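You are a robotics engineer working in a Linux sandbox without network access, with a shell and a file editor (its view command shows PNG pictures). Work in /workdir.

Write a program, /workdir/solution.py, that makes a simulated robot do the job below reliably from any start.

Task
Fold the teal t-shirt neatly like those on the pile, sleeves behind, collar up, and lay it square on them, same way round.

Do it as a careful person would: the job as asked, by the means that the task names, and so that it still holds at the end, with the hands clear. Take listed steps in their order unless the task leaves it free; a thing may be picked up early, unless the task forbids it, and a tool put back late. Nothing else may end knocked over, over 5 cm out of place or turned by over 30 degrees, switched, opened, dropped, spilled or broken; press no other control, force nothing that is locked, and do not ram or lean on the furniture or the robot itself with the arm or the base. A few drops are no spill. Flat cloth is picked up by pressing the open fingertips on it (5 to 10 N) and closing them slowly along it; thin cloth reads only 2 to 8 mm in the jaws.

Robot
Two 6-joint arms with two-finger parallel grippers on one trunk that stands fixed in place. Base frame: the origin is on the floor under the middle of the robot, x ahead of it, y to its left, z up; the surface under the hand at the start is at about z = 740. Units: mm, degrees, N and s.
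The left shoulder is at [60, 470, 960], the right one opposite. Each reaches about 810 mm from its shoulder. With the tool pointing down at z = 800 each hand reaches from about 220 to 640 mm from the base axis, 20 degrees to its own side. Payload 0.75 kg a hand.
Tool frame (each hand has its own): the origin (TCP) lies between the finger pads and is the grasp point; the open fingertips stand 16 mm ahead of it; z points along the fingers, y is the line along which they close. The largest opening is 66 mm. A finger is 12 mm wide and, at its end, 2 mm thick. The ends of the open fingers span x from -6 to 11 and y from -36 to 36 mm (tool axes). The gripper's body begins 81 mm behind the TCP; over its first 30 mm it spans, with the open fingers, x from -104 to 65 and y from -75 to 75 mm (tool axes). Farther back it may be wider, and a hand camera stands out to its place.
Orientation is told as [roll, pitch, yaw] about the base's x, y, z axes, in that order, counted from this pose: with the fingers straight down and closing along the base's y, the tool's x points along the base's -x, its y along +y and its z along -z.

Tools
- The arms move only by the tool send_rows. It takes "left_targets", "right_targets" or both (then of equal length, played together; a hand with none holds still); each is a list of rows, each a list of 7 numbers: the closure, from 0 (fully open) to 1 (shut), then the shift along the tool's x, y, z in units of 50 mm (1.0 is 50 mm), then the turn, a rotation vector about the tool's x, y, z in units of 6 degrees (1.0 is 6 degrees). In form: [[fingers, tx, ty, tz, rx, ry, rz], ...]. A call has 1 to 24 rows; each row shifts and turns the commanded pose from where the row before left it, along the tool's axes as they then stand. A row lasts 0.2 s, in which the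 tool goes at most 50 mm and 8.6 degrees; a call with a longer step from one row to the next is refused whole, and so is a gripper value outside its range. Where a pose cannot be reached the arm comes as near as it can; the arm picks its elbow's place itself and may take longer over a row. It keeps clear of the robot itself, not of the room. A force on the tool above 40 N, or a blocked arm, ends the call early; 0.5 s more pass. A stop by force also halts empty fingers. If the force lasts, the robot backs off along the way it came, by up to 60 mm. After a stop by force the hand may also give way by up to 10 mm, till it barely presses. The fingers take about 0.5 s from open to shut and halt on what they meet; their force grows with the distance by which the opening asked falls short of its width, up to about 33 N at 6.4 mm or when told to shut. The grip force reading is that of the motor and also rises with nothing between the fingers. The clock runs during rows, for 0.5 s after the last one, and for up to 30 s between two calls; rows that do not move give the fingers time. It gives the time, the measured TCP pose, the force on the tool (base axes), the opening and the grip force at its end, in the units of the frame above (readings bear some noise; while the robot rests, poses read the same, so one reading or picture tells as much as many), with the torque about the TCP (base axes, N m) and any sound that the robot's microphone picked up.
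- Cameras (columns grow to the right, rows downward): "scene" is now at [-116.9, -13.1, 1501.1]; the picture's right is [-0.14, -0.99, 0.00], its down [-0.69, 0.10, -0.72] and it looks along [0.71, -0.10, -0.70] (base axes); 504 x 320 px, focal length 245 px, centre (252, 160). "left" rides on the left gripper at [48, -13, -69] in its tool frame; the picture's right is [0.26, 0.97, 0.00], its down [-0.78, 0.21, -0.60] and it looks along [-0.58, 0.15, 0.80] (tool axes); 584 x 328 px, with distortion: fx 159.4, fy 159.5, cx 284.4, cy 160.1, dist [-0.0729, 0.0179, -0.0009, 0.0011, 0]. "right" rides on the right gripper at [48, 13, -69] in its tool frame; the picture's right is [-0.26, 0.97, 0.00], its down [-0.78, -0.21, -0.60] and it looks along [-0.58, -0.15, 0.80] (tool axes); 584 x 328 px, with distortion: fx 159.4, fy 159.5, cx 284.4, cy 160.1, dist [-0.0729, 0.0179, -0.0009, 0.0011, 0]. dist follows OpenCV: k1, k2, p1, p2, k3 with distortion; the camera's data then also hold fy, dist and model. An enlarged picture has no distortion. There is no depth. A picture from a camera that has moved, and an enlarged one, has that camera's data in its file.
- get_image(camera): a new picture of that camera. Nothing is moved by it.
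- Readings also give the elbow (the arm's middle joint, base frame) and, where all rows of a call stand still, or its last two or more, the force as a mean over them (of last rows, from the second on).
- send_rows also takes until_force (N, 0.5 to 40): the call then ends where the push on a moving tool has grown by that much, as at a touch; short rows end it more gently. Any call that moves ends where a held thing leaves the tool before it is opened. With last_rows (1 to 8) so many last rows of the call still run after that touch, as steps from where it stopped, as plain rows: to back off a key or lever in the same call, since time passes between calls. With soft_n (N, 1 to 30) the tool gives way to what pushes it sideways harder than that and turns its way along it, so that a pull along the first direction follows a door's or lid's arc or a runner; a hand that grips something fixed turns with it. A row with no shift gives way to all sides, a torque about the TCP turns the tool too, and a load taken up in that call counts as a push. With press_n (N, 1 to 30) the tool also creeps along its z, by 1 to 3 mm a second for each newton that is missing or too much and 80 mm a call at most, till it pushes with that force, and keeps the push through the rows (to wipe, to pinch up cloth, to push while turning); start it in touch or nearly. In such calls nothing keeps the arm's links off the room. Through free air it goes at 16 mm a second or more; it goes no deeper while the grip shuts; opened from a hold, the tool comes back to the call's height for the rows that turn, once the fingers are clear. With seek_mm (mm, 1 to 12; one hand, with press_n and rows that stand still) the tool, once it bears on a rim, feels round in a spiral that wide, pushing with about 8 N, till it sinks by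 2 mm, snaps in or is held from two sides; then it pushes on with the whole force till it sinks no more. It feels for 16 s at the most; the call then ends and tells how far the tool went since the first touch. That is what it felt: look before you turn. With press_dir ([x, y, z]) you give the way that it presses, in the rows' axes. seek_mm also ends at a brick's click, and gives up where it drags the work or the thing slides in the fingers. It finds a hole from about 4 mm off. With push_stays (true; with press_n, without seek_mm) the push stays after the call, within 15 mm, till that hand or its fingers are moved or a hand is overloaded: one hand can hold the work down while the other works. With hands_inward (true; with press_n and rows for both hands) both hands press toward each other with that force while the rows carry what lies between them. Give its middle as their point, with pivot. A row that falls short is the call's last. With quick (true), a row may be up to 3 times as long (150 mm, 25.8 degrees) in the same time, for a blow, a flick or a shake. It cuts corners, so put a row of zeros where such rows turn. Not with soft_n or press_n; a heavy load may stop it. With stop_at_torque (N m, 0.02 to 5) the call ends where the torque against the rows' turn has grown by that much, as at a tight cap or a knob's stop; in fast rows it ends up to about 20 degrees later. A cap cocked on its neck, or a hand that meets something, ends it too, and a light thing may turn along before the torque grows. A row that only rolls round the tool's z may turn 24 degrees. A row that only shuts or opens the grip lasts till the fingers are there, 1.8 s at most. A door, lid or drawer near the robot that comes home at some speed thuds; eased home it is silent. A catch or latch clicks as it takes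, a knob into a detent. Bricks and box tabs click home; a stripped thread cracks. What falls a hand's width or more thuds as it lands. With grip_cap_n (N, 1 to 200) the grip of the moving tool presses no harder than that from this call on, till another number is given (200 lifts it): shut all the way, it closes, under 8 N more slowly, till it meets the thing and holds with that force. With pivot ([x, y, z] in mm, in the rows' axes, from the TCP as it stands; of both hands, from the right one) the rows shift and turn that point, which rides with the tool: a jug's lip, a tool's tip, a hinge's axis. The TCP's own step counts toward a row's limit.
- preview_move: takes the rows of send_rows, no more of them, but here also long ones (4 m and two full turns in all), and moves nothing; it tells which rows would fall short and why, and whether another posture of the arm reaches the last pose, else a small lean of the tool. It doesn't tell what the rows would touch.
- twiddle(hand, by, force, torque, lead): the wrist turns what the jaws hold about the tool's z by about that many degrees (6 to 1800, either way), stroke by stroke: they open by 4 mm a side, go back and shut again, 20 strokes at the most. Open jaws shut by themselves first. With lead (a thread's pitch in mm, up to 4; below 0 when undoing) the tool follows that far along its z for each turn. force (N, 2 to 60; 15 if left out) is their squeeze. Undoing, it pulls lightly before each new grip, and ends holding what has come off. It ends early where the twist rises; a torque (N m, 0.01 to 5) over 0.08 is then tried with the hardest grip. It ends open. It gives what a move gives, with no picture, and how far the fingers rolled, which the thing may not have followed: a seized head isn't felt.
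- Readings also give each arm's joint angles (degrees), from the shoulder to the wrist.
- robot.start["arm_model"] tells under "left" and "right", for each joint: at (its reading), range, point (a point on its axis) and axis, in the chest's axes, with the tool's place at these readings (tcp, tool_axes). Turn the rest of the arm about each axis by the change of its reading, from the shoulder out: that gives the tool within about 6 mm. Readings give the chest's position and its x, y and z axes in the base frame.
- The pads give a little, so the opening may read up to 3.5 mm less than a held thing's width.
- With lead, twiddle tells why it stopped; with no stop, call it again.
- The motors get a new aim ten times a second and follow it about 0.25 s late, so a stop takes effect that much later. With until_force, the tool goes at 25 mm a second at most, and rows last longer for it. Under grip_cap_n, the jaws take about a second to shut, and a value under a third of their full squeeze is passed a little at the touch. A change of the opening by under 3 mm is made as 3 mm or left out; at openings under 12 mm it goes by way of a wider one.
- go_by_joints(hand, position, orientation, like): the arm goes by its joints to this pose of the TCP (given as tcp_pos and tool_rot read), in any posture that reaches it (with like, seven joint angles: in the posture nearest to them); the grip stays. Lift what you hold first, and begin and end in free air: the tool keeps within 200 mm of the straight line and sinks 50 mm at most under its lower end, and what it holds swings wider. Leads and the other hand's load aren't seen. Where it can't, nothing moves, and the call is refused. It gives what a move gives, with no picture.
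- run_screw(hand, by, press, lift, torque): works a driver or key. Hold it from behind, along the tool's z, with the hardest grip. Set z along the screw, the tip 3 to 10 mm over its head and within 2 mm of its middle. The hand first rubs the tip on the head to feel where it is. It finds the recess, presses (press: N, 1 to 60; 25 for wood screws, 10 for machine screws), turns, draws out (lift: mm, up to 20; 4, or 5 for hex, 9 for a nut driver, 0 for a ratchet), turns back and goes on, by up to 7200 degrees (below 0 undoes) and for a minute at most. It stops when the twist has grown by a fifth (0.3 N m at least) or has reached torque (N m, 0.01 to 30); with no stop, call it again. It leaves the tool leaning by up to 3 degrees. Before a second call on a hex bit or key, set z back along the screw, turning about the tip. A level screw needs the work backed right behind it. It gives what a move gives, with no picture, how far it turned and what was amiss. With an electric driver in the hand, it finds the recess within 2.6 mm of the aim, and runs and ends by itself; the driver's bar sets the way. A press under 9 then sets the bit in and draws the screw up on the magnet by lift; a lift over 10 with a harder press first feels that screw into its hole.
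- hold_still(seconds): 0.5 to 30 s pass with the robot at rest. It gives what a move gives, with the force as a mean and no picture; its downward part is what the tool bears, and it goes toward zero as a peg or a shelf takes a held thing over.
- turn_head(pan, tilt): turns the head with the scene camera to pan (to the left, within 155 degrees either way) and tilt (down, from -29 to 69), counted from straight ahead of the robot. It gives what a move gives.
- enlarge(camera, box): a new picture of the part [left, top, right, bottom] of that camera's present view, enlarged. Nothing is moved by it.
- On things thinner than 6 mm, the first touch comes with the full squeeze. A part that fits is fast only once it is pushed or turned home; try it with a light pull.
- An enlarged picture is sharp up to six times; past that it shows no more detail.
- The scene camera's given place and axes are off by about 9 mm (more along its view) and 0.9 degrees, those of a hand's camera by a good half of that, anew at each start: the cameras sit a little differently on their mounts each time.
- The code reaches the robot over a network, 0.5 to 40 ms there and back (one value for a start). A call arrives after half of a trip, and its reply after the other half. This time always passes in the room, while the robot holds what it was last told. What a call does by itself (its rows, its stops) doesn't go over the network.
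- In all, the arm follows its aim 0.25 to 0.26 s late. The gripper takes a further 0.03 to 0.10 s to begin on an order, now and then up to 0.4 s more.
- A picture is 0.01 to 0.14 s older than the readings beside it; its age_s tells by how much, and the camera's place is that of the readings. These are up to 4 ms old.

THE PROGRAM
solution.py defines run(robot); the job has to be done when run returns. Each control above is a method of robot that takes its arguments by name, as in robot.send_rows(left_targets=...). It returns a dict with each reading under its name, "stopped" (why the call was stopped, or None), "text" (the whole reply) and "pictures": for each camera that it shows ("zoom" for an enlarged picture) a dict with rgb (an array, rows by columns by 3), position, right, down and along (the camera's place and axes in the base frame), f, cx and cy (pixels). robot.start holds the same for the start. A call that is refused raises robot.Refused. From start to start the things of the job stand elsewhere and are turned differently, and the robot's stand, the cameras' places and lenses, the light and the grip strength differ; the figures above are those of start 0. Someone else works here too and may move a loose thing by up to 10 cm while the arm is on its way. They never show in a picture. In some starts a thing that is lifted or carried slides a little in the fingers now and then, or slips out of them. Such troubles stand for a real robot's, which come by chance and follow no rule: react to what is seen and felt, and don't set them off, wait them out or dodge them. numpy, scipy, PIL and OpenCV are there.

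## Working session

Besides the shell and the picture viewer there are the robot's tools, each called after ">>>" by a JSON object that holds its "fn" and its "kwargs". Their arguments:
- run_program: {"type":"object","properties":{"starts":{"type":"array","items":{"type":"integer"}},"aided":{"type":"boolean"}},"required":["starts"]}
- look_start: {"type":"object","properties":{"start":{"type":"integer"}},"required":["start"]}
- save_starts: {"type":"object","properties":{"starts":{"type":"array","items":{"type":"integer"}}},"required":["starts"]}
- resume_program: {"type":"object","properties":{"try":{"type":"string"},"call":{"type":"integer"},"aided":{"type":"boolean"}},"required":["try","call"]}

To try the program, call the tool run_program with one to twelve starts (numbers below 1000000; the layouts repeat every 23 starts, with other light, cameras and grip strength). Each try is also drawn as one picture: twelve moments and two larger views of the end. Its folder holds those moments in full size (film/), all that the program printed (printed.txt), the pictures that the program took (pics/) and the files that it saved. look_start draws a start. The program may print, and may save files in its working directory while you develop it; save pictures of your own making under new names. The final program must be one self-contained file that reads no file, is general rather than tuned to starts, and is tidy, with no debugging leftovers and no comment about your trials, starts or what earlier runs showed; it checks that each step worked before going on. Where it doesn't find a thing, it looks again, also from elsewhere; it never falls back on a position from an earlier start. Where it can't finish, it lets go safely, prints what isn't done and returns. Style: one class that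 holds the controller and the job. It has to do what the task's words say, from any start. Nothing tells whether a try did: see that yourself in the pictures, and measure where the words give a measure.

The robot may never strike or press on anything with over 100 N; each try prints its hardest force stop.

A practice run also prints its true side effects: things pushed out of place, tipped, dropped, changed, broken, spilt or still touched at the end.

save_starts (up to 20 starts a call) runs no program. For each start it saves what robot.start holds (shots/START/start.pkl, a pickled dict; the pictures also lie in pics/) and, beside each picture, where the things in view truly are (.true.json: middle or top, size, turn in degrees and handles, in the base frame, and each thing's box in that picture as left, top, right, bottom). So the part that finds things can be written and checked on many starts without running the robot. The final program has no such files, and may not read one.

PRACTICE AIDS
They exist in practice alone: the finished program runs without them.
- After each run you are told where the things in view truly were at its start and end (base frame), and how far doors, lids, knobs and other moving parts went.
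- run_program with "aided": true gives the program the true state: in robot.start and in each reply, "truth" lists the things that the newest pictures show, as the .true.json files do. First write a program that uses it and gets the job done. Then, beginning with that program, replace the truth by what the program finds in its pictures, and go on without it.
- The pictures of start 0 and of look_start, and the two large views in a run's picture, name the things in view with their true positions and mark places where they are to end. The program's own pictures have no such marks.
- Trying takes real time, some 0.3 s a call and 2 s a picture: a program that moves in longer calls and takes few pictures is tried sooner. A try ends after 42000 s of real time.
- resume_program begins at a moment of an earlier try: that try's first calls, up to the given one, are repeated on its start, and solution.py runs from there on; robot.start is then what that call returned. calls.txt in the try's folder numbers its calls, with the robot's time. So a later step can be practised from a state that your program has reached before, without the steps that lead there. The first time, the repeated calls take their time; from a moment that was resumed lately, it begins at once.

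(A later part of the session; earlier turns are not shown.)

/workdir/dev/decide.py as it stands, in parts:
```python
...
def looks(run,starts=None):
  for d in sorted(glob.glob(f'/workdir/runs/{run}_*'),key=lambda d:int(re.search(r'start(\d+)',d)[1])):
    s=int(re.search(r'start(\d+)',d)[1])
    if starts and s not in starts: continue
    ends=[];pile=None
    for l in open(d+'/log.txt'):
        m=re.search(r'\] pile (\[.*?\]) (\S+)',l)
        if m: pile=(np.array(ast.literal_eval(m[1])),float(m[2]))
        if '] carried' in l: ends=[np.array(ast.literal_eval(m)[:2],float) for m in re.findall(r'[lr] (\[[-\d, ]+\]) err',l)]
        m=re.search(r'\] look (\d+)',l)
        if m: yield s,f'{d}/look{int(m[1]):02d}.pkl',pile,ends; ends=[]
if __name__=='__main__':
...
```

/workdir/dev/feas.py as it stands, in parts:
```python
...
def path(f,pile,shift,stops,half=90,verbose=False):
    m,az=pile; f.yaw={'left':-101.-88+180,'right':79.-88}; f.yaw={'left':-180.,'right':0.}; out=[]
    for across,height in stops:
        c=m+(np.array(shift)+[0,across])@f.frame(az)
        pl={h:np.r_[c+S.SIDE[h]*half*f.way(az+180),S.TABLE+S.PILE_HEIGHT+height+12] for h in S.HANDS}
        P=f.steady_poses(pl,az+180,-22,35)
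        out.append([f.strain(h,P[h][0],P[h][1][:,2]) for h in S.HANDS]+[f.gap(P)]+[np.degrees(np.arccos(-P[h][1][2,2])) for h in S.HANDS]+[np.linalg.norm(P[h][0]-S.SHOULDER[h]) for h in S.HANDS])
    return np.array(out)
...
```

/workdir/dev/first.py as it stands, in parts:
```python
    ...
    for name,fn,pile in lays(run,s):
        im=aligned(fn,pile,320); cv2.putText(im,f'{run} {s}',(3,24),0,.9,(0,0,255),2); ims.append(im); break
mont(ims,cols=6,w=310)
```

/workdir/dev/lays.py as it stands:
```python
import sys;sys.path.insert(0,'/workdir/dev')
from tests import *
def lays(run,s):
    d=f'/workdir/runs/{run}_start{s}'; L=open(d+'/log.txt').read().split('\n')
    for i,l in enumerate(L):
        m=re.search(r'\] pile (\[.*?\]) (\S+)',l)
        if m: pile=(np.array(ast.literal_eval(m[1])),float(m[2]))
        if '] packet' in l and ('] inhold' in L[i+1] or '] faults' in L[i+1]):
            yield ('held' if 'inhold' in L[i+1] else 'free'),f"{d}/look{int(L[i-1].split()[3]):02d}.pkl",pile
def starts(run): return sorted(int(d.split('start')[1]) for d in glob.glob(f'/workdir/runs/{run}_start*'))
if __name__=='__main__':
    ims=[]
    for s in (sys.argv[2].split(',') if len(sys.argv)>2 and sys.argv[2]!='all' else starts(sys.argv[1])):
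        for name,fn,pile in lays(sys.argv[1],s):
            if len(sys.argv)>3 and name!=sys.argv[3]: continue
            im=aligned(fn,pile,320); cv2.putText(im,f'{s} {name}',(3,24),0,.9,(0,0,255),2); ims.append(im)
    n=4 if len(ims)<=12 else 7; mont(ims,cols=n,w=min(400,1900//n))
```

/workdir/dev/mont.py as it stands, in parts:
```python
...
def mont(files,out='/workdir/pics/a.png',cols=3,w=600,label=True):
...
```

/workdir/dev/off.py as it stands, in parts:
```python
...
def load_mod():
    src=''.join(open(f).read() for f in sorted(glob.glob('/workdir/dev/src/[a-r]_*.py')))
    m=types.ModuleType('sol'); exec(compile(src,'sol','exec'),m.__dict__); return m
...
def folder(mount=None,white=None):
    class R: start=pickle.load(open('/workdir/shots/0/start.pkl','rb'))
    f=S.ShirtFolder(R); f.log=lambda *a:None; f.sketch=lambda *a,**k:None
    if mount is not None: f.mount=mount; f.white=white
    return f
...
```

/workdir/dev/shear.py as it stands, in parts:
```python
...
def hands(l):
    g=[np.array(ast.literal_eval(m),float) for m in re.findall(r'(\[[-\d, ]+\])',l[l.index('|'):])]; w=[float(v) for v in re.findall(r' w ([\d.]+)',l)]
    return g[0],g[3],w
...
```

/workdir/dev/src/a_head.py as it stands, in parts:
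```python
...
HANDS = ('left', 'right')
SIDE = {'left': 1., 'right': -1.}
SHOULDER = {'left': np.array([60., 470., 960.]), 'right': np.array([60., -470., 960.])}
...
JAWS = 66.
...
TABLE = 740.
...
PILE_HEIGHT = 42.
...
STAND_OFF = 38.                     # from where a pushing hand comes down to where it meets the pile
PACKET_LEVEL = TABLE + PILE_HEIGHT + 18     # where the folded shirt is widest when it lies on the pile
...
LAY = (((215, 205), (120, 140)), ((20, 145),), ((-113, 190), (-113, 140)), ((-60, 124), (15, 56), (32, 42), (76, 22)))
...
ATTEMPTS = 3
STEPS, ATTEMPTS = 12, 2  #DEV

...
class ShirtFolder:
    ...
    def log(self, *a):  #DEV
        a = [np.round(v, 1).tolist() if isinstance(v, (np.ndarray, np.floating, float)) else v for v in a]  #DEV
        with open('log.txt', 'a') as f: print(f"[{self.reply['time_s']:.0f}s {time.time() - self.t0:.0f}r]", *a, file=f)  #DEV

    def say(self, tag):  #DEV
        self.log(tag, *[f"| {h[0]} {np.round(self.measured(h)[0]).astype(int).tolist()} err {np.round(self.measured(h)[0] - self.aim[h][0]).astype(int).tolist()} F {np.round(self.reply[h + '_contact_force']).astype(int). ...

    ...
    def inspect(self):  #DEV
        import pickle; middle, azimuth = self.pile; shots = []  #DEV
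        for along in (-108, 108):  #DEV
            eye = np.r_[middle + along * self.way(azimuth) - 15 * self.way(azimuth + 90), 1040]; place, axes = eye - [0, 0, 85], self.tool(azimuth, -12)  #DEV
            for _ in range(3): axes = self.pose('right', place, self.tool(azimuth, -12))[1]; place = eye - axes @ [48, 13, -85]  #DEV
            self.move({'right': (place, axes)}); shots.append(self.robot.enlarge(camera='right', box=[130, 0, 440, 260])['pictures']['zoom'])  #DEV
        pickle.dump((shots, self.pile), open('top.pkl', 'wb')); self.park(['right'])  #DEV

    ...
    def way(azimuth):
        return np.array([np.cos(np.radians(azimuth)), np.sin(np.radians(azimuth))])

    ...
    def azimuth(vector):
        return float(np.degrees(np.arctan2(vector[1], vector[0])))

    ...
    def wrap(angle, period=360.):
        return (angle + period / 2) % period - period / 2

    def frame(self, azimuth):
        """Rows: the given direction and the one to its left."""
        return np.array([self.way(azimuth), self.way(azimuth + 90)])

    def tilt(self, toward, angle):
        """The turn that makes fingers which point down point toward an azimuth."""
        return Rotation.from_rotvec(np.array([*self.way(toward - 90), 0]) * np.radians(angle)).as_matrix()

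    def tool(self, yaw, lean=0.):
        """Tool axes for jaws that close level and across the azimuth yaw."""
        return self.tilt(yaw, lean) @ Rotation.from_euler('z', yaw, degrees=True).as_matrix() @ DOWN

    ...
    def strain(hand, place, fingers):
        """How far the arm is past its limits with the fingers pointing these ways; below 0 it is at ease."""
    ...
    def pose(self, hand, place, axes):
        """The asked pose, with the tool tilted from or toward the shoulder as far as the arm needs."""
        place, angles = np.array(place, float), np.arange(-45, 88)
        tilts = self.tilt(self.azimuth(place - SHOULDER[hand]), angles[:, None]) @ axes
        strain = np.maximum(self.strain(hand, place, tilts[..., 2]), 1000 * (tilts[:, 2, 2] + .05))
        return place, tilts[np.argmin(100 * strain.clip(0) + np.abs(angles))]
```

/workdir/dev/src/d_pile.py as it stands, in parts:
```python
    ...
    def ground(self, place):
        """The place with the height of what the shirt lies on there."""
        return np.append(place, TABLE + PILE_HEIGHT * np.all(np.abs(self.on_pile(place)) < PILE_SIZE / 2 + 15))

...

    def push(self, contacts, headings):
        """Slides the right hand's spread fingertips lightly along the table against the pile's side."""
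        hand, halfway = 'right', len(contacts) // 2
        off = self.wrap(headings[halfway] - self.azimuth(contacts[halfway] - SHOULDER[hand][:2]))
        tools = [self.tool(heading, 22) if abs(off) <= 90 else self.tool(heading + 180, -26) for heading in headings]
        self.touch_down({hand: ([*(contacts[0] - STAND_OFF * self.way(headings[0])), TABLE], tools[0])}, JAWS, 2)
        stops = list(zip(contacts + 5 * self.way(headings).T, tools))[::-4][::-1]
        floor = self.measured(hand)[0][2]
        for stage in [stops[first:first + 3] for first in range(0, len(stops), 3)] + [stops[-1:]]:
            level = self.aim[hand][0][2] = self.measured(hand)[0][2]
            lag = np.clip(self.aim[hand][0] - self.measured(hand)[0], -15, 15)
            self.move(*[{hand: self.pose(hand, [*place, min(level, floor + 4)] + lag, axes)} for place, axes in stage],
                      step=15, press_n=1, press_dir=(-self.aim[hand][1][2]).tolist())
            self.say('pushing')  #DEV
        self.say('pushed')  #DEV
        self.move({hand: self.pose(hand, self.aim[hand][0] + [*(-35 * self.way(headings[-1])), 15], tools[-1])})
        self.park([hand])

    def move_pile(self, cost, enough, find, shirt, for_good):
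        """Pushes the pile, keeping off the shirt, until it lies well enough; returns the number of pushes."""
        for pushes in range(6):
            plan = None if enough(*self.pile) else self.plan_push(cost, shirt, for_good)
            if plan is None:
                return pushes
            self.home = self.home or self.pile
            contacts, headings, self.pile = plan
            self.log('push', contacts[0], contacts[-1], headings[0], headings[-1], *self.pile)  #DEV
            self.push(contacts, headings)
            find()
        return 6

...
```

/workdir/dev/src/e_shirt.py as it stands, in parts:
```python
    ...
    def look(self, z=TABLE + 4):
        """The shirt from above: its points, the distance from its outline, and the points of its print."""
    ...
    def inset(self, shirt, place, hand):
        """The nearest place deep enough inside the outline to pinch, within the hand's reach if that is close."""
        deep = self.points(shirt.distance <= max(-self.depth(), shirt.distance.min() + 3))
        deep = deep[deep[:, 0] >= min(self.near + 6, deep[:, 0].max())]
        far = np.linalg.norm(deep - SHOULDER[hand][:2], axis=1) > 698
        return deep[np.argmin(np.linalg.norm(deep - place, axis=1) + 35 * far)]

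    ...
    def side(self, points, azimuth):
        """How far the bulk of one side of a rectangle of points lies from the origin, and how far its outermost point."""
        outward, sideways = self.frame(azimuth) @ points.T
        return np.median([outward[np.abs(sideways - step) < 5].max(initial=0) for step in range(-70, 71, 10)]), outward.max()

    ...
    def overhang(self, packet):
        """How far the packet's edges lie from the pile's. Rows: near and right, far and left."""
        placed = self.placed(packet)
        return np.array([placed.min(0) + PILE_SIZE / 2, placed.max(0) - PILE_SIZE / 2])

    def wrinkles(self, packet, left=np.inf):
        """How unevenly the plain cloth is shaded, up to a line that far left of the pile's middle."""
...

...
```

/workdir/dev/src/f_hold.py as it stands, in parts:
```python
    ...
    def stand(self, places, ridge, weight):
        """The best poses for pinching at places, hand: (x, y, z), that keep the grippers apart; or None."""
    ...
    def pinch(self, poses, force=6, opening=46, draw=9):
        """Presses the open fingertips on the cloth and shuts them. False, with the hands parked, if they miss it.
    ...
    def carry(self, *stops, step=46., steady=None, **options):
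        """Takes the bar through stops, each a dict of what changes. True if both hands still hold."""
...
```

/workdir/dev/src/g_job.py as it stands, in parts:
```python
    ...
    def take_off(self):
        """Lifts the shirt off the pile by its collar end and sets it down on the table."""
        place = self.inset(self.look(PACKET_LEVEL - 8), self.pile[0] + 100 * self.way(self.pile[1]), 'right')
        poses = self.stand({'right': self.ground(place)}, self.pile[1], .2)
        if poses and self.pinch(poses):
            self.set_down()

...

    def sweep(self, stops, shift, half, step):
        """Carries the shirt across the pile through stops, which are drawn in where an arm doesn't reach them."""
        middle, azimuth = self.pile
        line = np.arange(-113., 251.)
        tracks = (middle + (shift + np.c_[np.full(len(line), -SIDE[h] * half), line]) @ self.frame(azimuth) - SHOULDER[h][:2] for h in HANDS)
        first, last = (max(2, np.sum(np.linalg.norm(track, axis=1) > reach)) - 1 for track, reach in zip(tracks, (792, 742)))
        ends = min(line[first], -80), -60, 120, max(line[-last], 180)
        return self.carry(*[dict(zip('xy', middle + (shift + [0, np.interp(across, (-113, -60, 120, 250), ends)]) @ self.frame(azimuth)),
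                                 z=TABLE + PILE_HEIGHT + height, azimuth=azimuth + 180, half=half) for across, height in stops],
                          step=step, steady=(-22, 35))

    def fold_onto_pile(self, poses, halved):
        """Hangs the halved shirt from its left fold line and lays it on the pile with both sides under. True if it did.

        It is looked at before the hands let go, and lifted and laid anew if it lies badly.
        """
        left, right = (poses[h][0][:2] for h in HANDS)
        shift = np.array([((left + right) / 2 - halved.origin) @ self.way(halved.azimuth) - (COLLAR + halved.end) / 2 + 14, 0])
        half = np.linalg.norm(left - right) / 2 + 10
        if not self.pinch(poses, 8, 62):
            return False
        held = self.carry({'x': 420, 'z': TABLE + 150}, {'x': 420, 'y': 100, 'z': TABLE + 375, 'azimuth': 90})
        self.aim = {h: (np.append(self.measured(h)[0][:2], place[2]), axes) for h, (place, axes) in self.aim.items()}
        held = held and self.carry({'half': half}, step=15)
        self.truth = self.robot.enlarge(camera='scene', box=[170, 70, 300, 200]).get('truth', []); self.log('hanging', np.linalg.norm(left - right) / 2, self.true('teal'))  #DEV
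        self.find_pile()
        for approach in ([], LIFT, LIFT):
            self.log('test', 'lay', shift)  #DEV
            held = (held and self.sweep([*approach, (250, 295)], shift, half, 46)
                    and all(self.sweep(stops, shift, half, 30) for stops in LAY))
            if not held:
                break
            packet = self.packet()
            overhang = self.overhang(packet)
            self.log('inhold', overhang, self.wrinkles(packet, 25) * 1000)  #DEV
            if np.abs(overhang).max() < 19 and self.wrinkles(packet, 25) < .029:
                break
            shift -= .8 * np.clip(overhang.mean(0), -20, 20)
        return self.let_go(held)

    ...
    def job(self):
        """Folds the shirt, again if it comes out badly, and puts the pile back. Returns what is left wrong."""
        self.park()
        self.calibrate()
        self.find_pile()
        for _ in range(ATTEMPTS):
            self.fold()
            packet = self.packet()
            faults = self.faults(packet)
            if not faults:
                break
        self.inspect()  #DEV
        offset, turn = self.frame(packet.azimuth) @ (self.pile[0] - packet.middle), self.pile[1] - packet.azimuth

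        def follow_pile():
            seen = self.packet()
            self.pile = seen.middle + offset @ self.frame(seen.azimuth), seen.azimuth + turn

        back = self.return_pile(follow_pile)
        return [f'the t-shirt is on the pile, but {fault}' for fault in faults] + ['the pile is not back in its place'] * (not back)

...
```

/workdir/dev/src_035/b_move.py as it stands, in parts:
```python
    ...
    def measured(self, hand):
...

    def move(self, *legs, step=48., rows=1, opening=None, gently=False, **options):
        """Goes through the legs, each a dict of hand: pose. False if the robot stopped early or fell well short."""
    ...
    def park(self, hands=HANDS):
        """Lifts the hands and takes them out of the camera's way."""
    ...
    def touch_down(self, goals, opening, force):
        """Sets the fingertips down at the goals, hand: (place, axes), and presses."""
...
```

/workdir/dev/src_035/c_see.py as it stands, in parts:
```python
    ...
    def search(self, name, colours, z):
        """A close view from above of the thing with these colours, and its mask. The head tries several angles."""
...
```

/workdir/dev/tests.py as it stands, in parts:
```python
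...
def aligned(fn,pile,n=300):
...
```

```bash
cd /workdir; grep -n -A7 "] push \[" runs/036_start24/log.txt | head -8 | cut -c1-250; grep -A6 "] push \[" runs/036_start12/log.txt | head -7 | cut -c1-250; grep -A8 "] push \[" runs/036_start17/log.txt | tail -9 | cut -c1-250; awk '$2>108 && $2<120' runs/036_start24/calls.txt | cut -c1-200; ls runs/036_start24/film runs/036_start24/pics | tr '\n' ' '
```

```text
57:[106s 1869r] push [291.4, -354.2] [303.6, -295.0] 75.6 73.2 [340.4, -200.1] -16.8
58-[111s 1873r] near | l [301, 639, 1028] err [1, -1, -6] F [1, 1, 1] w 28.1 g 0 | r [281, -391, 751] err [-1, 0, 0] F [0, 0, 2] w 66.0 g 0
59-[112s 1874r] pressed | l [301, 639, 1028] err [1, -1, -6] F [1, 1, 0] w 28.1 g 0 | r [281, -391, 747] err [-1, -1, 2] F [-3, -2, 7] w 65.5 g 0
60-[114s 1876r] STOP stopped in row 4 (right hand): the force on the tool passed its limit at 45 N (the readings are from after the []
61-[114s 1876r] pushing | l [301, 640, 1028] err [1, 0, -6] F [0, 0, 0] w 28.1 g 0 | r [284, -388, 747] err [0, 0, 0] F [-2, 0, 8] w 65.3 g 0
62-[115s 1880r] pushing | l [301, 640, 1028] err [1, 0, -6] F [0, 0, 2] w 28.1 g 0 | r [303, -295, 748] err [-2, -5, 1] F [-2, -2, 4] w 66.0 g 0
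63-[116s 1881r] pushing | l [301, 640, 1028] err [1, 0, -6] F [2, 1, 0] w 28.1 g 0 | r [305, -290, 748] err [-3, -5, -1] F [-2, -1, 1] w 66.0 g 0
64-[116s 1881r] pushed | l [301, 640, 1028] err [1, 0, -6] F [2, 1, 0] w 28.1 g 0 | r [305, -290, 748] err [-3, -5, -1] F [-2, -1, 1] w 66.0 g 0
[107s 1770r] push [295.7, -351.6] [263.5, -256.3] 99.1 79.9 [326.7, -164.5] -10.1
[112s 1776r] near | l [300, 639, 1027] err [0, -1, -7] F [1, 1, 1] w 27.7 g 0 | r [301, -389, 752] err [1, -2, 0] F [1, -1, 1] w 66.1 g 0
[115s 1778r] pressed | l [300, 639, 1027] err [0, -1, -7] F [1, 1, -1] w 27.7 g 0 | r [300, -387, 743] err [1, -3, 2] F [0, -2, 5] w 65.9 g 0
[117s 1782r] pushing | l [300, 639, 1027] err [0, -1, -7] F [1, 1, 0] w 27.7 g 0 | r [285, -313, 744] err [10, -16, 0] F [0, -15, 15] w 66.1 g 0
[118s 1785r] pushing | l [300, 639, 1027] err [0, -1, -7] F [2, 1, 0] w 27.7 g 0 | r [251, -243, 746] err [-3, -7, 2] F [-2, -2, 0] w 66.1 g 0
[119s 1787r] pushing | l [300, 639, 1027] err [0, -1, -7] F [1, 1, 0] w 27.7 g 0 | r [263, -248, 745] err [-5, -3, -1] F [-1, -1, 1] w 66.1 g 0
[119s 1787r] pushed | l [300, 639, 1027] err [0, -1, -7] F [1, 1, 0] w 27.7 g 0 | r [263, -248, 745] err [-5, -3, -1] F [-1, -1, 1] w 66.1 g 0
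[175s 2896r] push [430.7, -45.9] [417.5, -226.3] 264.1 284.5 [469.8, -317.6] 14.5
[180s 2901r] near | l [299, 638, 1029] err [-1, -2, -5] F [0, -1, -1] w 27.7 g 0 | r [435, -7, 748] err [-3, -6, -2] F [-7, -11, 11] w 65.8 g 0
[181s 2902r] pressed | l [299, 638, 1029] err [-1, -2, -5] F [-1, -1, -1] w 27.7 g 0 | r [436, -7, 748] err [-4, -6, 2] F [-3, -4, 7] w 65.7 g 0
[183s 2939r] pushing | l [299, 638, 1029] err [-1, -2, -5] F [0, -1, 0] w 27.7 g 0 | r [416, -93, 754] err [-8, 5, 5] F [0, 3, 1] w 65.7 g 0
[185s 2999r] pushing | l [299, 638, 1029] err [-1, -2, -5] F [0, 0, -1] w 27.7 g 0 | r [412, -160, 757] err [-11, 12, 4] F [2, 7, 5] w 65.5 g 0
[187s 3045r] pushing | l [299, 638, 1029] err [-1, -2, -5] F [-1, -1, 0] w 27.7 g 0 | r [425, -239, 760] err [-4, 4, 8] F [2, 4, 5] w 65.7 g 0
[188s 3056r] pushing | l [299, 638, 1029] err [-1, -2, -5] F [0, 0, 0] w 27.7 g 0 | r [425, -239, 760] err [2, -4, 7] F [1, 0, 6] w 65.7 g 0
[188s 3056r] pushed | l [299, 638, 1029] err [-1, -2, -5] F [0, 0, 0] w 27.7 g 0 | r [425, -239, 760] err [2, -4, 7] F [1, 0, 6] w 65.7 g 0
[193s 3074r] look 8 area 36877 print 4043 {'centre': [497.0, -318.0, 793.0], 'corners': [[573.0, -210.0, 789.0], [386.0, -257.0, 799.0], [427.0, -428.0, 797.0], [631.0, -370.0, 784.0]], 'top_z': 816.0, 'own_corners': [[592.0, -265.0, 783.0], [602.0, 
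78 110.1 s send_rows
79 111.2 s send_rows
80 112.3 s send_rows
81 113.5 s send_rows
82 115.4 s send_rows
83 116.1 s send_rows
84 116.8 s send_rows
85 119.8 s send_rows
runs/036_start24/film: 00_0s.png 01_16s.png 02_22s.png 03_48s.png 04_62s.png 05_83s.png 06_100s.png 07_112s.png 08_121s.png 09_147s.png 10_161s.png 11_184s.png  runs/036_start24/pics: 000_left.json 000_left.png 000_right.json 000_right.png 000_scene.json 000_scene.png 006_scene.json 006_scene.png 008_zoom.json 008_zoom.png 009_zoom.json 009_zoom.png 011_zoom.json 011_zoom.png 012_zoom.json 012_zoom.png 015_zoom.json 015_zoom.png 016_zoom.json 016_zoom.png 020_scene.json 020_scene.png 021_zoom.json 021_zoom.png 022_scene.json 022_scene.png 023_zoom.json 023_zoom.png 024_scene.json 024_scene.png 025_zoom.json 025_zoom.png 046_scene.json 046_scene.png 047_zoom.json 047_zoom.png 048_scene.json 048_scene.png 049_zoom.json 049_zoom.png 069_scene.json 069_scene.png 070_zoom.json 070_zoom.png 090_scene.json 090_scene.png 091_zoom.json 091_zoom.png 092_scene.json 092_scene.png 093_zoom.json 093_zoom.png 105_scene.json 105_scene.png 106_zoom.json 106_zoom.png 107_scene.json 107_scene.png 108_zoom.json 108_zoom.png 109_scene.json 109_scene.png 110_zoom.json 110_zoom.png 121_zoom.json 121_zoom.png 122_scene.json 122_scene.png 123_zoom.json 123_zoom.png 131_scene.json 131_scene.png 132_zoom.json 132_zoom.png 139_scene.json 139_scene.png 140_zoom.json 140_zoom.png 142_zoom.json 142_zoom.png 144_zoom.json 144_zoom.png 158_scene.json 158_scene.png 159_zoom.json 159_zoom.png 
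```

View /workdir/runs/036_start17/film.png

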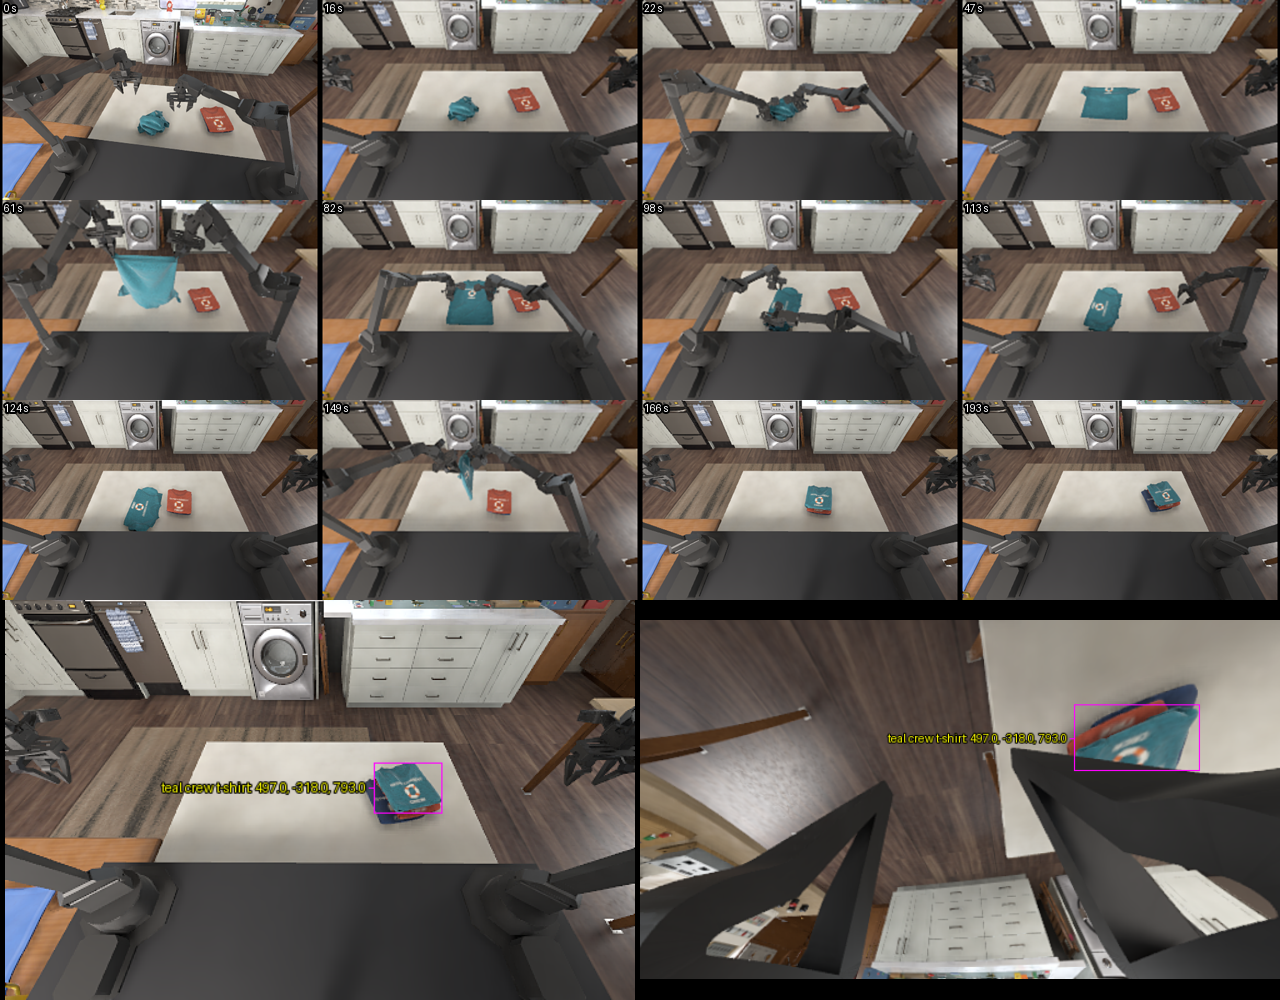

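```bash
cd /workdir; cat > dev/roll.py <<'E'
import sys;sys.path.insert(0,'/workdir/dev')
from lays import *
f=folder(np.zeros(6),np.ones(3)); rows=[]; ims=[]
for run in sys.argv[1:]:
  for s in starts(run):
    d=f'/workdir/runs/{run}_start{s}'; cur=None; full=False; last=None
    for l in open(d+'/log.txt'):
        if '] faults' in l: full=True
        m=re.search(r'\] push (\[.*?\]) (\[.*?\]) (\S+) (\S+) (\[.*?\]) (\S+)',l)
        if m:
            c,e,h0,h1=np.array(ast.literal_eval(m[1])),np.array(ast.literal_eval(m[2])),float(m[3]),float(m[4]); z=[]; pile=(np.array(ast.literal_eval(m[5])),float(m[6]))
            off=f.wrap((h0+h1)/2-f.azimuth((c+e)/2-S.SHOULDER['right'][:2])); t=f.tool(h0,22) if abs(off)<=90 else f.tool(h0+180,-26); o=[]
            for p in (c-38*f.way(h0),c):
                a=f.pose('right',[*p,740],t)[1]; o+=[np.degrees(np.arcsin(a[:2,2]@f.way(h0))),72*a[2,1]]
            cur=f"{run} {s:2d} {'3' if full else '2'} h{h0:4.0f} off{off:5.0f} reach {np.linalg.norm(c-S.SHOULDER['right'][:2]):.0f} down: lean {o[0]:3.0f} dz {o[1]:3.0f} contact: lean {o[2]:3.0f} dz {o[3]:3.0f}"; key=abs(o[3])
        elif cur and ('] pressed' in l or '] pushing' in l): z.append(ast.literal_eval(re.findall(r'(\[[-\d, ]+\])',l[l.index('| r'):])[0])[2])
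        elif cur and '] pushed' in l: rows.append((key,cur+f' z {z}')); cur=None; last=pile if full else None
        m=re.search(r'\] look (\d+)',l)
        if m and last: fn=f'{d}/look{int(m[1]):02d}.pkl'
    if last: im=aligned(fn,last,360); cv2.putText(im,f'{run} {s}',(3,28),0,1.1,(0,0,255),2); ims.append(im)
for k,t in sorted(rows):
    if k>1 or 'contact: lean  22' not in t: print(t)
mont(ims,cols=8,w=240)
E
python3 dev/roll.py 033 035 036
```

```text
033  3 3 h 272 off -128 reach 506 down: lean  19 dz  -7 contact: lean  26 dz  -0 z [746, 746, 748, 748]
035  3 3 h 272 off -128 reach 506 down: lean  19 dz  -7 contact: lean  26 dz  -0 z [745, 745, 747, 747]
035  1 3 h 263 off -146 reach 491 down: lean  21 dz  -4 contact: lean  26 dz  -0 z [743, 743, 744, 744]
033  1 3 h 261 off -148 reach 484 down: lean  22 dz  -3 contact: lean  26 dz  -0 z [743, 744, 745, 744]
035 15 3 h 273 off -123 reach 503 down: lean  19 dz  -6 contact: lean  26 dz  -0 z [743, 742, 744, 746, 745]
036 24 3 h 258 off -150 reach 479 down: lean  22 dz  -2 contact: lean  26 dz   0 z [743, 741, 742, 742]
035  0 3 h 248 off -145 reach 481 down: lean  20 dz  -3 contact: lean  26 dz  -0 z [743, 745, 746, 748, 748]
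033 15 3 h 273 off -124 reach 502 down: lean  19 dz  -6 contact: lean  26 dz  -0 z [743, 744, 746, 746, 745]
033 16 3 h 278 off -123 reach 464 down: lean  26 dz   0 contact: lean  26 dz   0 z [741, 741, 743, 744, 744]
033  0 3 h 247 off -146 reach 485 down: lean  19 dz  -3 contact: lean  26 dz  -0 z [742, 744, 744, 744, 744]
036 12 3 h 249 off -158 reach 484 down: lean  18 dz  -2 contact: lean  26 dz   0 z [739, 742, 742, 742]
033 16 3 h 214 off -175 reach 491 down: lean  15 dz  -1 contact: lean  25 dz  -0 z [742, 741, 742]
033  5 3 h 234 off -144 reach 514 down: lean  10 dz  -4 contact: lean  20 dz  -2 z [741, 745, 745, 745, 746, 746]
035 16 2 h  94 off   44 reach 316 down: lean  21 dz   1 contact: lean  21 dz   2 z [745, 752, 752]
035  5 3 h 235 off -143 reach 515 down: lean  11 dz  -5 contact: lean  20 dz  -2 z [741, 745, 745, 745, 745, 745]
035 16 3 h 266 off -131 reach 516 down: lean  12 dz  -7 contact: lean  21 dz  -3 z [744, 740, 741, 742, 742, 742]
033  9 3 h 271 off -135 reach 523 down: lean  16 dz -10 contact: lean  23 dz  -3 z [742, 747, 748, 748]
035 13 3 h 225 off -158 reach 582 down: lean  -9 dz  -5 contact: lean   1 dz  -4 z [743, 741, 742, 743, 742]
035  1 2 h  77 off   47 reach 265 down: lean  20 dz   3 contact: lean  20 dz   4 z [746, 756, 757, 757]
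035  9 3 h 272 off -135 reach 524 down: lean  16 dz -10 contact: lean  22 dz  -4 z [742, 748, 748, 748]
033 13 3 h 227 off -158 reach 582 down: lean  -9 dz  -6 contact: lean   1 dz  -5 z [743, 749, 742, 742, 742]
033  1 2 h  76 off   44 reach 261 down: lean  20 dz   4 contact: lean  19 dz   5 z [749, 754, 758, 758]
035  6 3 h 214 off -162 reach 538 down: lean   5 dz  -9 contact: lean  15 dz  -5 z [744, 747, 743]
035  4 3 h 224 off -158 reach 592 down: lean -11 dz  -7 contact: lean  -1 dz  -6 z [744, 742, 741, 741]
033  4 3 h 224 off -159 reach 593 down: lean -11 dz  -7 contact: lean  -2 dz  -6 z [744, 743, 741, 741]
035 13 2 h 132 off  116 reach 553 down: lean  20 dz  13 contact: lean  24 dz   6 z [746, 746, 742]
036 24 2 h  76 off   43 reach 259 down: lean  19 dz   5 contact: lean  18 dz   6 z [747, 747, 748, 748]
035  6 3 h  34 off   20 reach 259 down: lean   9 dz   9 contact: lean  10 dz   6 z [745, 748, 748]
036 18 3 h 280 off -127 reach 541 down: lean  16 dz -13 contact: lean  21 dz  -7 z [745, 746, 748, 748]
036  6 3 h 247 off -130 reach 546 down: lean   5 dz -10 contact: lean  13 dz  -7 z [744, 743, 744, 743, 743, 743]
035  8 3 h 230 off -148 reach 587 down: lean  -9 dz  -9 contact: lean   1 dz  -7 z [743, 746, 745, 745, 745]
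035  6 3 h 247 off -129 reach 552 down: lean   3 dz -12 contact: lean  12 dz  -8 z [745, 752, 757, 764, 765, 765]
033 13 2 h 133 off  118 reach 557 down: lean  19 dz  14 contact: lean  23 dz   8 z [746, 742, 742]
033  6 3 h 257 off -124 reach 546 down: lean   7 dz -13 contact: lean  16 dz  -8 z [746, 743, 743, 744, 744, 744]
033  8 3 h 234 off -145 reach 578 down: lean  -5 dz -12 contact: lean   4 dz  -9 z [744, 750, 745, 745, 745]
036 31 3 h 234 off -147 reach 586 down: lean  -7 dz -12 contact: lean   2 dz  -9 z [745, 745, 745, 745, 745]
036 19 3 h 272 off -127 reach 555 down: lean  10 dz -17 contact: lean  17 dz -10 z [749, 747, 747, 747]
036 17 3 h 264 off -128 reach 563 down: lean   5 dz -17 contact: lean  13 dz -11 z [748, 754, 757, 760, 760]
036 33 2 h 167 off  140 reach 586 down: lean  -5 dz  15 contact: lean   4 dz  12 z [747, 751, 754, 755, 754]
035 10 2 h 165 off  138 reach 584 down: lean  -4 dz  16 contact: lean   5 dz  13 z [747, 747, 751, 751]
```

View /workdir/pics/a.png

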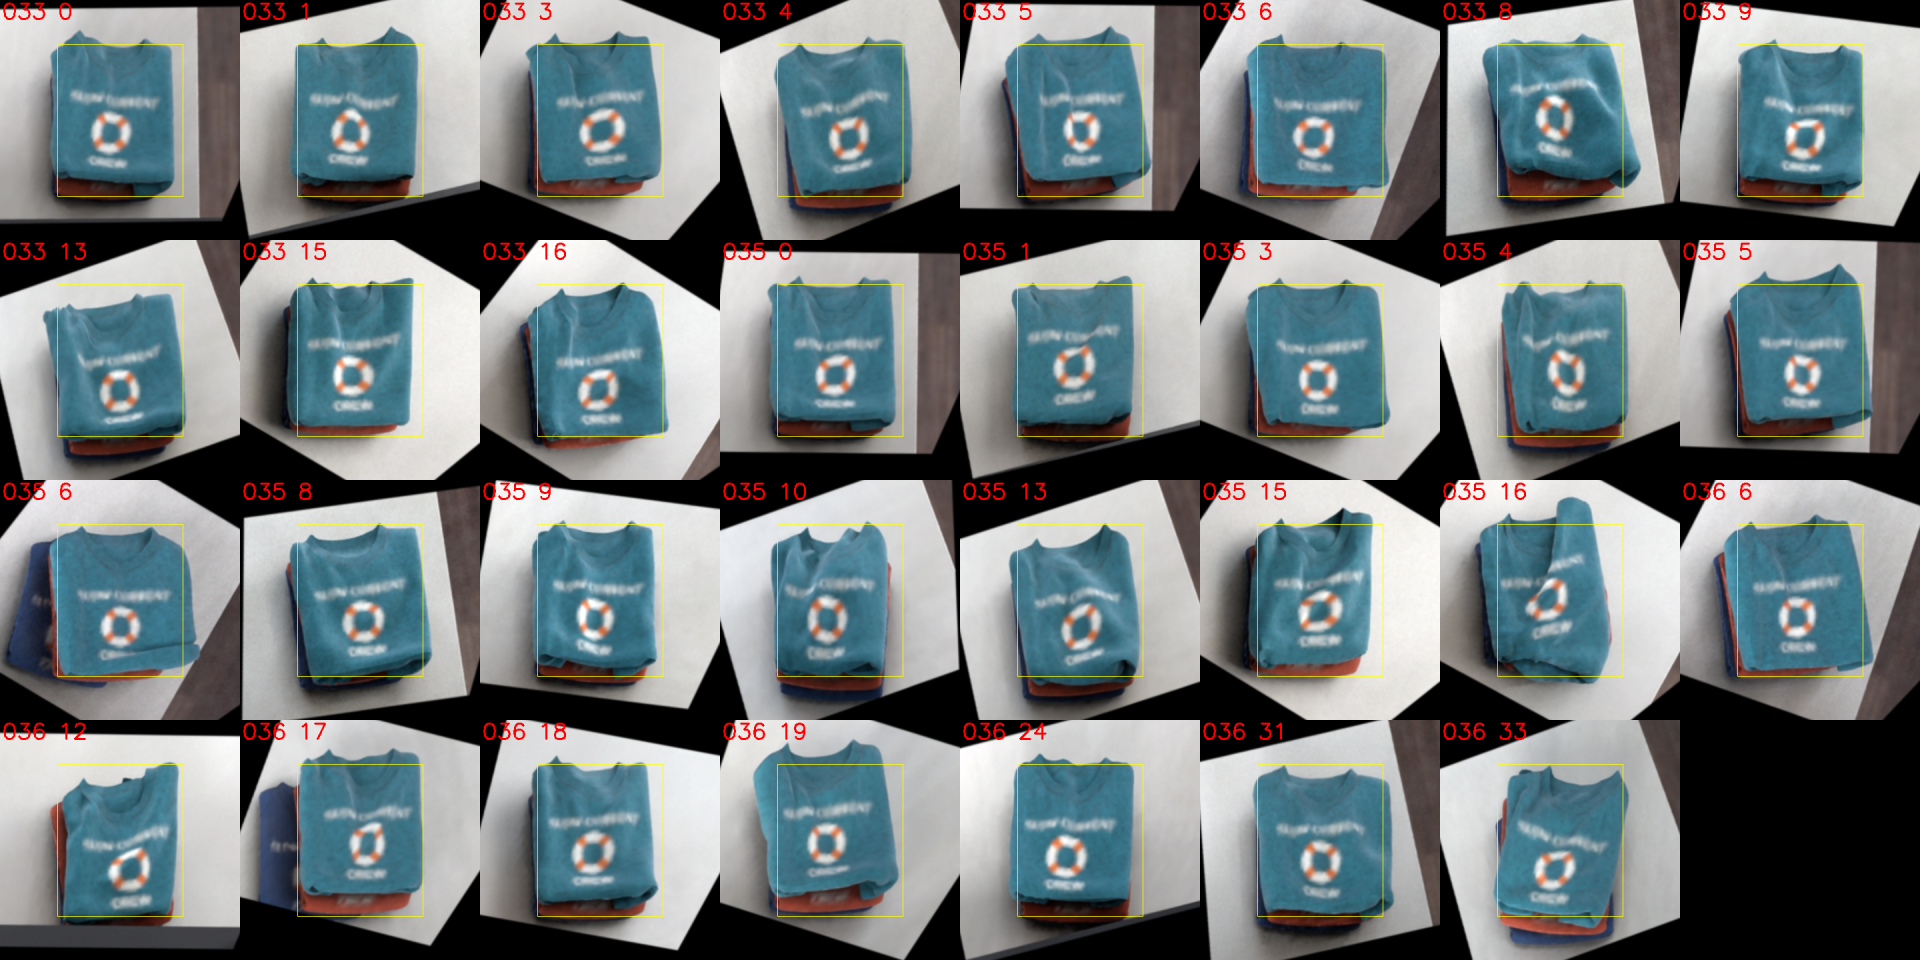

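```bash
cd /workdir; grep -n -A2 "^LAY" runs/034_start0/solution.py; grep -n -B1 -A6 "def sweep" runs/034_start0/solution.py; cat dev/mock2.py | head -60
```

```text
47:LAY = (((215, 205), (120, 140)), ((20, 145),), ((-113, 190), (-113, 140)), ((-60, 124), (15, 56), (32, 42), (76, 22)))
48-LIFT = ((45, 150), (75, 300))
49-STEPS = 30                          # looks and moves for one fold, at most
878-
879:        def sweep(stops, step):
880-            middle, azimuth = self.pile
881-            return self.carry(*[dict(zip('xy', middle + (shift + [tuck * min(1, (height - 22) / 118), across]) @ self.frame(azimuth)),
882-                                     z=TABLE + PILE_HEIGHT + height, azimuth=azimuth + 180) for across, height in stops],
883-                              step=step, steady=(-22, 35), slope=slope)
884-
885-        if not self.pinch(poses, 8, 62):
import sys;sys.path.insert(0,'/workdir/dev')
from mock import *
class Refused(Exception): pass
Mock.Refused=Refused
def go(pile,pics,method,variant=0):
    os.chdir('/tmp'); m=Mock(); f=S.ShirtFolder(m); f.sketch=lambda *a,**k:None
    f.say=lambda t:print('  ',t,*[(np.round(f.aim[h][0]).tolist(),round(np.degrees(np.arccos(min(1,-f.aim[h][1][2,2]))))) for h in S.HANDS],round(f.gap(f.aim))) if t=='carried' and '-v' in sys.argv else None
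    f.log=lambda *a:print(f'[{m.t:.0f}]',*[np.round(v).tolist() if isinstance(v,(np.ndarray,float)) else v for v in a][:9]) if a[0] not in ('look','fit') else None
    m.pic=pics[0][0]; f.calibrate=lambda:None; f.pile=pile; f.find_pile=lambda:None; f.overview=m.pic
    look=f.look; it=iter(pics)
    def nxt(*a,**k):
        m.pic,f.mount,f.white=next(it,pics[-1])[:3]; f.overview=m.pic
        return look(*a,**k)
    f.look=nxt; f.variant=variant; f.park(); print(getattr(f,method)()); print('time',m.t,'calls',m.calls)
if __name__=='__main__':
    L=lambda p:pickle.load(open('/workdir/runs/'+p,'rb'))
    seq=lambda s,*n:[L(f'026_start{s}/look{k:02d}.pkl') for k in n]
    import time;t=time.time()
    go((np.array([342.,-359.]),0.),seq(10,2)+seq(16,10)+seq(16,10)+seq(0,2,3,4,5,5,5)+[L(sorted(glob.glob('/workdir/runs/026_start0/look*'))[-2][14:])],'run'); print(time.time()-t)
```

```bash
cd /workdir; cp -r dev/src dev/src_036; python3 - <<'E'
def sub(f,a,b):
    p='/workdir/dev/src/'+f; s=open(p).read(); assert s.count(a)==1,(f,a,s.count(a)); open(p,'w').write(s.replace(a,b))
s=open('/workdir/dev/src/d_pile.py').read()
a=s.index('    def push(self'); b=s.index('    def move_pile')
s=s[:a]+'''    def push(self, contacts, headings):
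        """Slides the right hand's spread fingertips lightly along the table against the pile's side.

        Both tips have to stay on the table, or they push the upper shirts off the lowest; it stops if they rise.
        """
        hand, halfway = 'right', len(contacts) // 2
        backward = abs(self.wrap(headings[halfway] - self.azimuth(contacts[halfway] - SHOULDER[hand][:2]))) > 90

        def level_jaws(place, heading):
            leans = np.arange(26 if backward else 20, -40, -1)
            axes = self.tilt(heading, leans[:, None]) @ self.tool(heading + 180 * backward)
            return place, axes[np.argmin(100 * (self.strain(hand, place, axes[..., 2]) + 2).clip(0) - leans)]

        self.touch_down({hand: level_jaws(np.append(contacts[0] - STAND_OFF * self.way(headings[0]), TABLE), headings[0])}, JAWS, 2)
        floor = self.measured(hand)[0][2]
        stops = list(zip(contacts + 5 * self.way(headings).T, headings))[::-4][::-1]
        for stage in [stops[:1]] + [stops[first:first + 2] for first in range(1, len(stops), 2)] + [stops[-1:]]:
            level = self.aim[hand][0][2] = self.measured(hand)[0][2]
            if level > floor + 7:
                break
            lag = np.clip(self.aim[hand][0] - self.measured(hand)[0], -15, 15)
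            self.move(*[{hand: level_jaws([*place, min(level, floor + 3)] + lag, heading)} for place, heading in stage],
                      step=10.5, press_n=1, press_dir=(-self.aim[hand][1][2]).tolist())
            self.say('pushing')  #DEV
        self.say('pushed')  #DEV
        self.move({hand: self.pose(hand, self.aim[hand][0] + [*(-35 * self.way(stage[0][1])), 15], self.aim[hand][1])})
        self.park([hand])

'''+s[b:]
open('/workdir/dev/src/d_pile.py','w').write(s)
sub('g_job.py','''    def sweep(self, stops, shift, half, step):
        """Carries the shirt across the pile through stops, which are drawn in where an arm doesn't reach them."""
        middle, azimuth = self.pile
        line = np.arange(-113., 251.)
        tracks = (middle + (shift + np.c_[np.full(len(line), -SIDE[h] * half), line]) @ self.frame(azimuth) - SHOULDER[h][:2] for h in HANDS)
        first, last = (max(2, np.sum(np.linalg.norm(track, axis=1) > reach)) - 1 for track, reach in zip(tracks, (792, 742)))
        ends = min(line[first], -80), -60, 120, max(line[-last], 180)
        return self.carry(*[dict(zip('xy', middle + (shift + [0, np.interp(across, (-113, -60, 120, 250), ends)]) @ self.frame(azimuth)),
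                                 z=TABLE + PILE_HEIGHT + height, azimuth=azimuth + 180, half=half) for across, height in stops],
                          step=step, steady=(-22, 35))
''','''    def sweep(self, stops, half, shift, skew, step):
        """Carries the shirt across the pile through stops, which are drawn in where an arm doesn't reach them.

        The whole way is moved by shift, along and across the pile, and its high part further along by skew.
        """
        def at(along, across):
            return self.pile[0] + (shift + np.stack(np.broadcast_arrays(along, across), -1)) @ self.frame(self.pile[1])

        line = np.arange(-113., 251.)
        first, last = (max(2, np.sum(np.linalg.norm(at(skew - SIDE[h] * half, line) - SHOULDER[h][:2], axis=1) > reach)) - 1
                       for h, reach in zip(HANDS, (792, 742)))
        ends = min(line[first], -80), -60, 120, max(line[-last], 180)
        return self.carry(*[dict(zip('xy', at(np.interp(height, (22, 140), (0, skew)), np.interp(across, (-113, -60, 120, 250), ends))),
                                 z=TABLE + PILE_HEIGHT + height, azimuth=self.pile[1] + 180, half=half) for across, height in stops],
                          step=step, steady=(-22, 35))
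''')
sub('g_job.py','''        half = np.linalg.norm(left - right) / 2 + 10
        if not''','''        half, skew = np.linalg.norm(left - right) / 2 + 10, 0
        if not''')
sub('g_job.py','''            self.log('test', 'lay', shift)  #DEV
            held = (held and self.sweep([*approach, (250, 295)], shift, half, 46)
                    and all(self.sweep(stops, shift, half, 30) for stops in LAY))''','''            self.log('test', 'lay', shift, skew)  #DEV
            held = (held and self.sweep([*approach, (250, 295)], half, shift, skew, 46)
                    and all(self.sweep(stops, half, shift, skew, 30) for stops in LAY))''')
sub('g_job.py','''            if np.abs(overhang).max() < 19 and self.wrinkles(packet, 25) < .029:
                break
            shift -= .8 * np.clip(overhang.mean(0), -20, 20)
''','''            off = np.clip(overhang.mean(0) - [3, 0], -20, 20)
            if np.abs(overhang).max() < 19 and abs(off[0]) < 11 and self.wrinkles(packet, 25) < .029:
                break
            shift, skew = shift - [.25, .8] * off, np.clip(skew - .9 * off[0], -24, 14)
''')
sub('g_job.py','''        """Lifts the shirt off the pile by its collar end and sets it down on the table."""
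        place = self.inset(self.look(PACKET_LEVEL - 8), self.pile[0] + 100 * self.way(self.pile[1]), 'right')
        poses = self.stand({'right': self.ground(place)}, self.pile[1], .2)
        if poses and self.pinch(poses):''','''        """Lifts the shirt off the pile by its chest, where it lies thick, and sets it down on the table."""
        place = self.inset(self.look(PACKET_LEVEL - 8), self.pile[0] + 45 * self.way(self.pile[1]), 'right')
        poses = self.stand({'right': self.ground(place) + [0, 0, 15]}, self.pile[1], .2)
        if poses and self.pinch(poses, 4):''')
sub('g_job.py','''            if not faults:
                break
        self.inspect()  #DEV''','''            if _ == 0: continue  #DEV
            if not faults:
                break''')
sub('a_head.py','STEPS, ATTEMPTS = 12, 2  #DEV','STEPS, ATTEMPTS = 13, 2  #DEV')
E
sh dev/build.sh; python3 dev/mock2.py 2>&1 | tail -22 | cut -c1-200
cat > /tmp/lv.py <<'E'
import sys;sys.path.insert(0,'/workdir/dev')
from lays import *
f=folder(np.zeros(6),np.ones(3))
for c,h in (((291,-354),76),((296,-352),99),((431,-46),264),((463,-93),247),((550,-136),224),((636,-361),167),((598,-326),133),((391,-43),280),((419,-47),272),((316,-425),34),((296,-70),278)):
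    c=np.array(c,float); backward=abs(f.wrap(h-f.azimuth(c-S.SHOULDER['right'][:2])))>90; o=[]
    for p in (c-38*f.way(h),c,c+40*f.way(h),c+80*f.way(h)):
        leans=np.arange(26 if backward else 20,-40,-1); axes=f.tilt(h,leans[:,None])@f.tool(h+180*backward); st=f.strain('right',np.r_[p,740],axes[...,2]); i=np.argmin(100*(st+2).clip(0)-leans); o.append((int(leans[i]),round(st[i])))
    print(c,h,backward,o)
E
python3 /tmp/lv.py
```

```text
998 solution.py
   overreach left 4 [ 262. -278.  930.]
[232] packet [359.0, -214.0] -25.0 None None
[232] inhold [[-5.0, -20.0], [-18.0, 4.0]] 26.308405
[240] packet [359.0, -214.0] -25.0 None None
[240] faults [212.0, 209.0] edges [[-5.0, -20.0], [-18.0, 4.0]] fill 89.0 out 10.0 wr
[240] pinch [418.0, -235.0, -27.0, 0.0]
[267] pinch [418.0, -235.0, -27.0, 0.0]
[293] pinch [418.0, -235.0, -27.0, 0.0]
[320] pinch [418.0, -235.0, -27.0, 0.0]
[347] pinch [418.0, -235.0, -27.0, 0.0]
[373] pinch [418.0, -235.0, -27.0, 0.0]
[400] pinch [418.0, -235.0, -27.0, 0.0]
[427] pinch [418.0, -235.0, -27.0, 0.0]
[453] pinch [418.0, -235.0, -27.0, 0.0]
[480] pinch [418.0, -235.0, -27.0, 0.0]
[506] pinch [418.0, -235.0, -27.0, 0.0]
[533] pinch [418.0, -235.0, -27.0, 0.0]
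[560] pinch [418.0, -235.0, -27.0, 0.0]
Not done: the t-shirt could not be folded
None
time 591.2000000000006 calls 329
5.910784006118774
[ 291. -354.] 76 False [(9, -3), (10, -3), (12, -2), (14, -2)]
[ 296. -352.] 99 False [(20, -19), (20, -12), (20, -7), (20, -3)]
[431. -46.] 264 True [(-3, -3), (7, -3), (18, -2), (26, -12)]
[463. -93.] 247 True [(-1, -5), (9, -5), (20, -5), (26, -22)]
[ 550. -136.] 224 True [(-13, -5), (-2, -2), (8, -5), (19, -4)]
[ 636. -361.] 167 True [(-11, -5), (-1, -5), (10, -4), (21, -4)]
[ 598. -326.] 133 True [(5, -2), (15, -3), (25, -3), (26, -23)]
[391. -43.] 280 True [(7, -3), (17, -3), (26, -8), (26, -37)]
[419. -47.] 272 True [(0, -5), (11, -2), (21, -5), (26, -22)]
[ 316. -425.] 34 False [(4, -4), (7, -3), (9, -5), (12, -4)]
[296. -70.] 278 True [(26, -13), (26, -45), (26, -70), (26, -90)]
```

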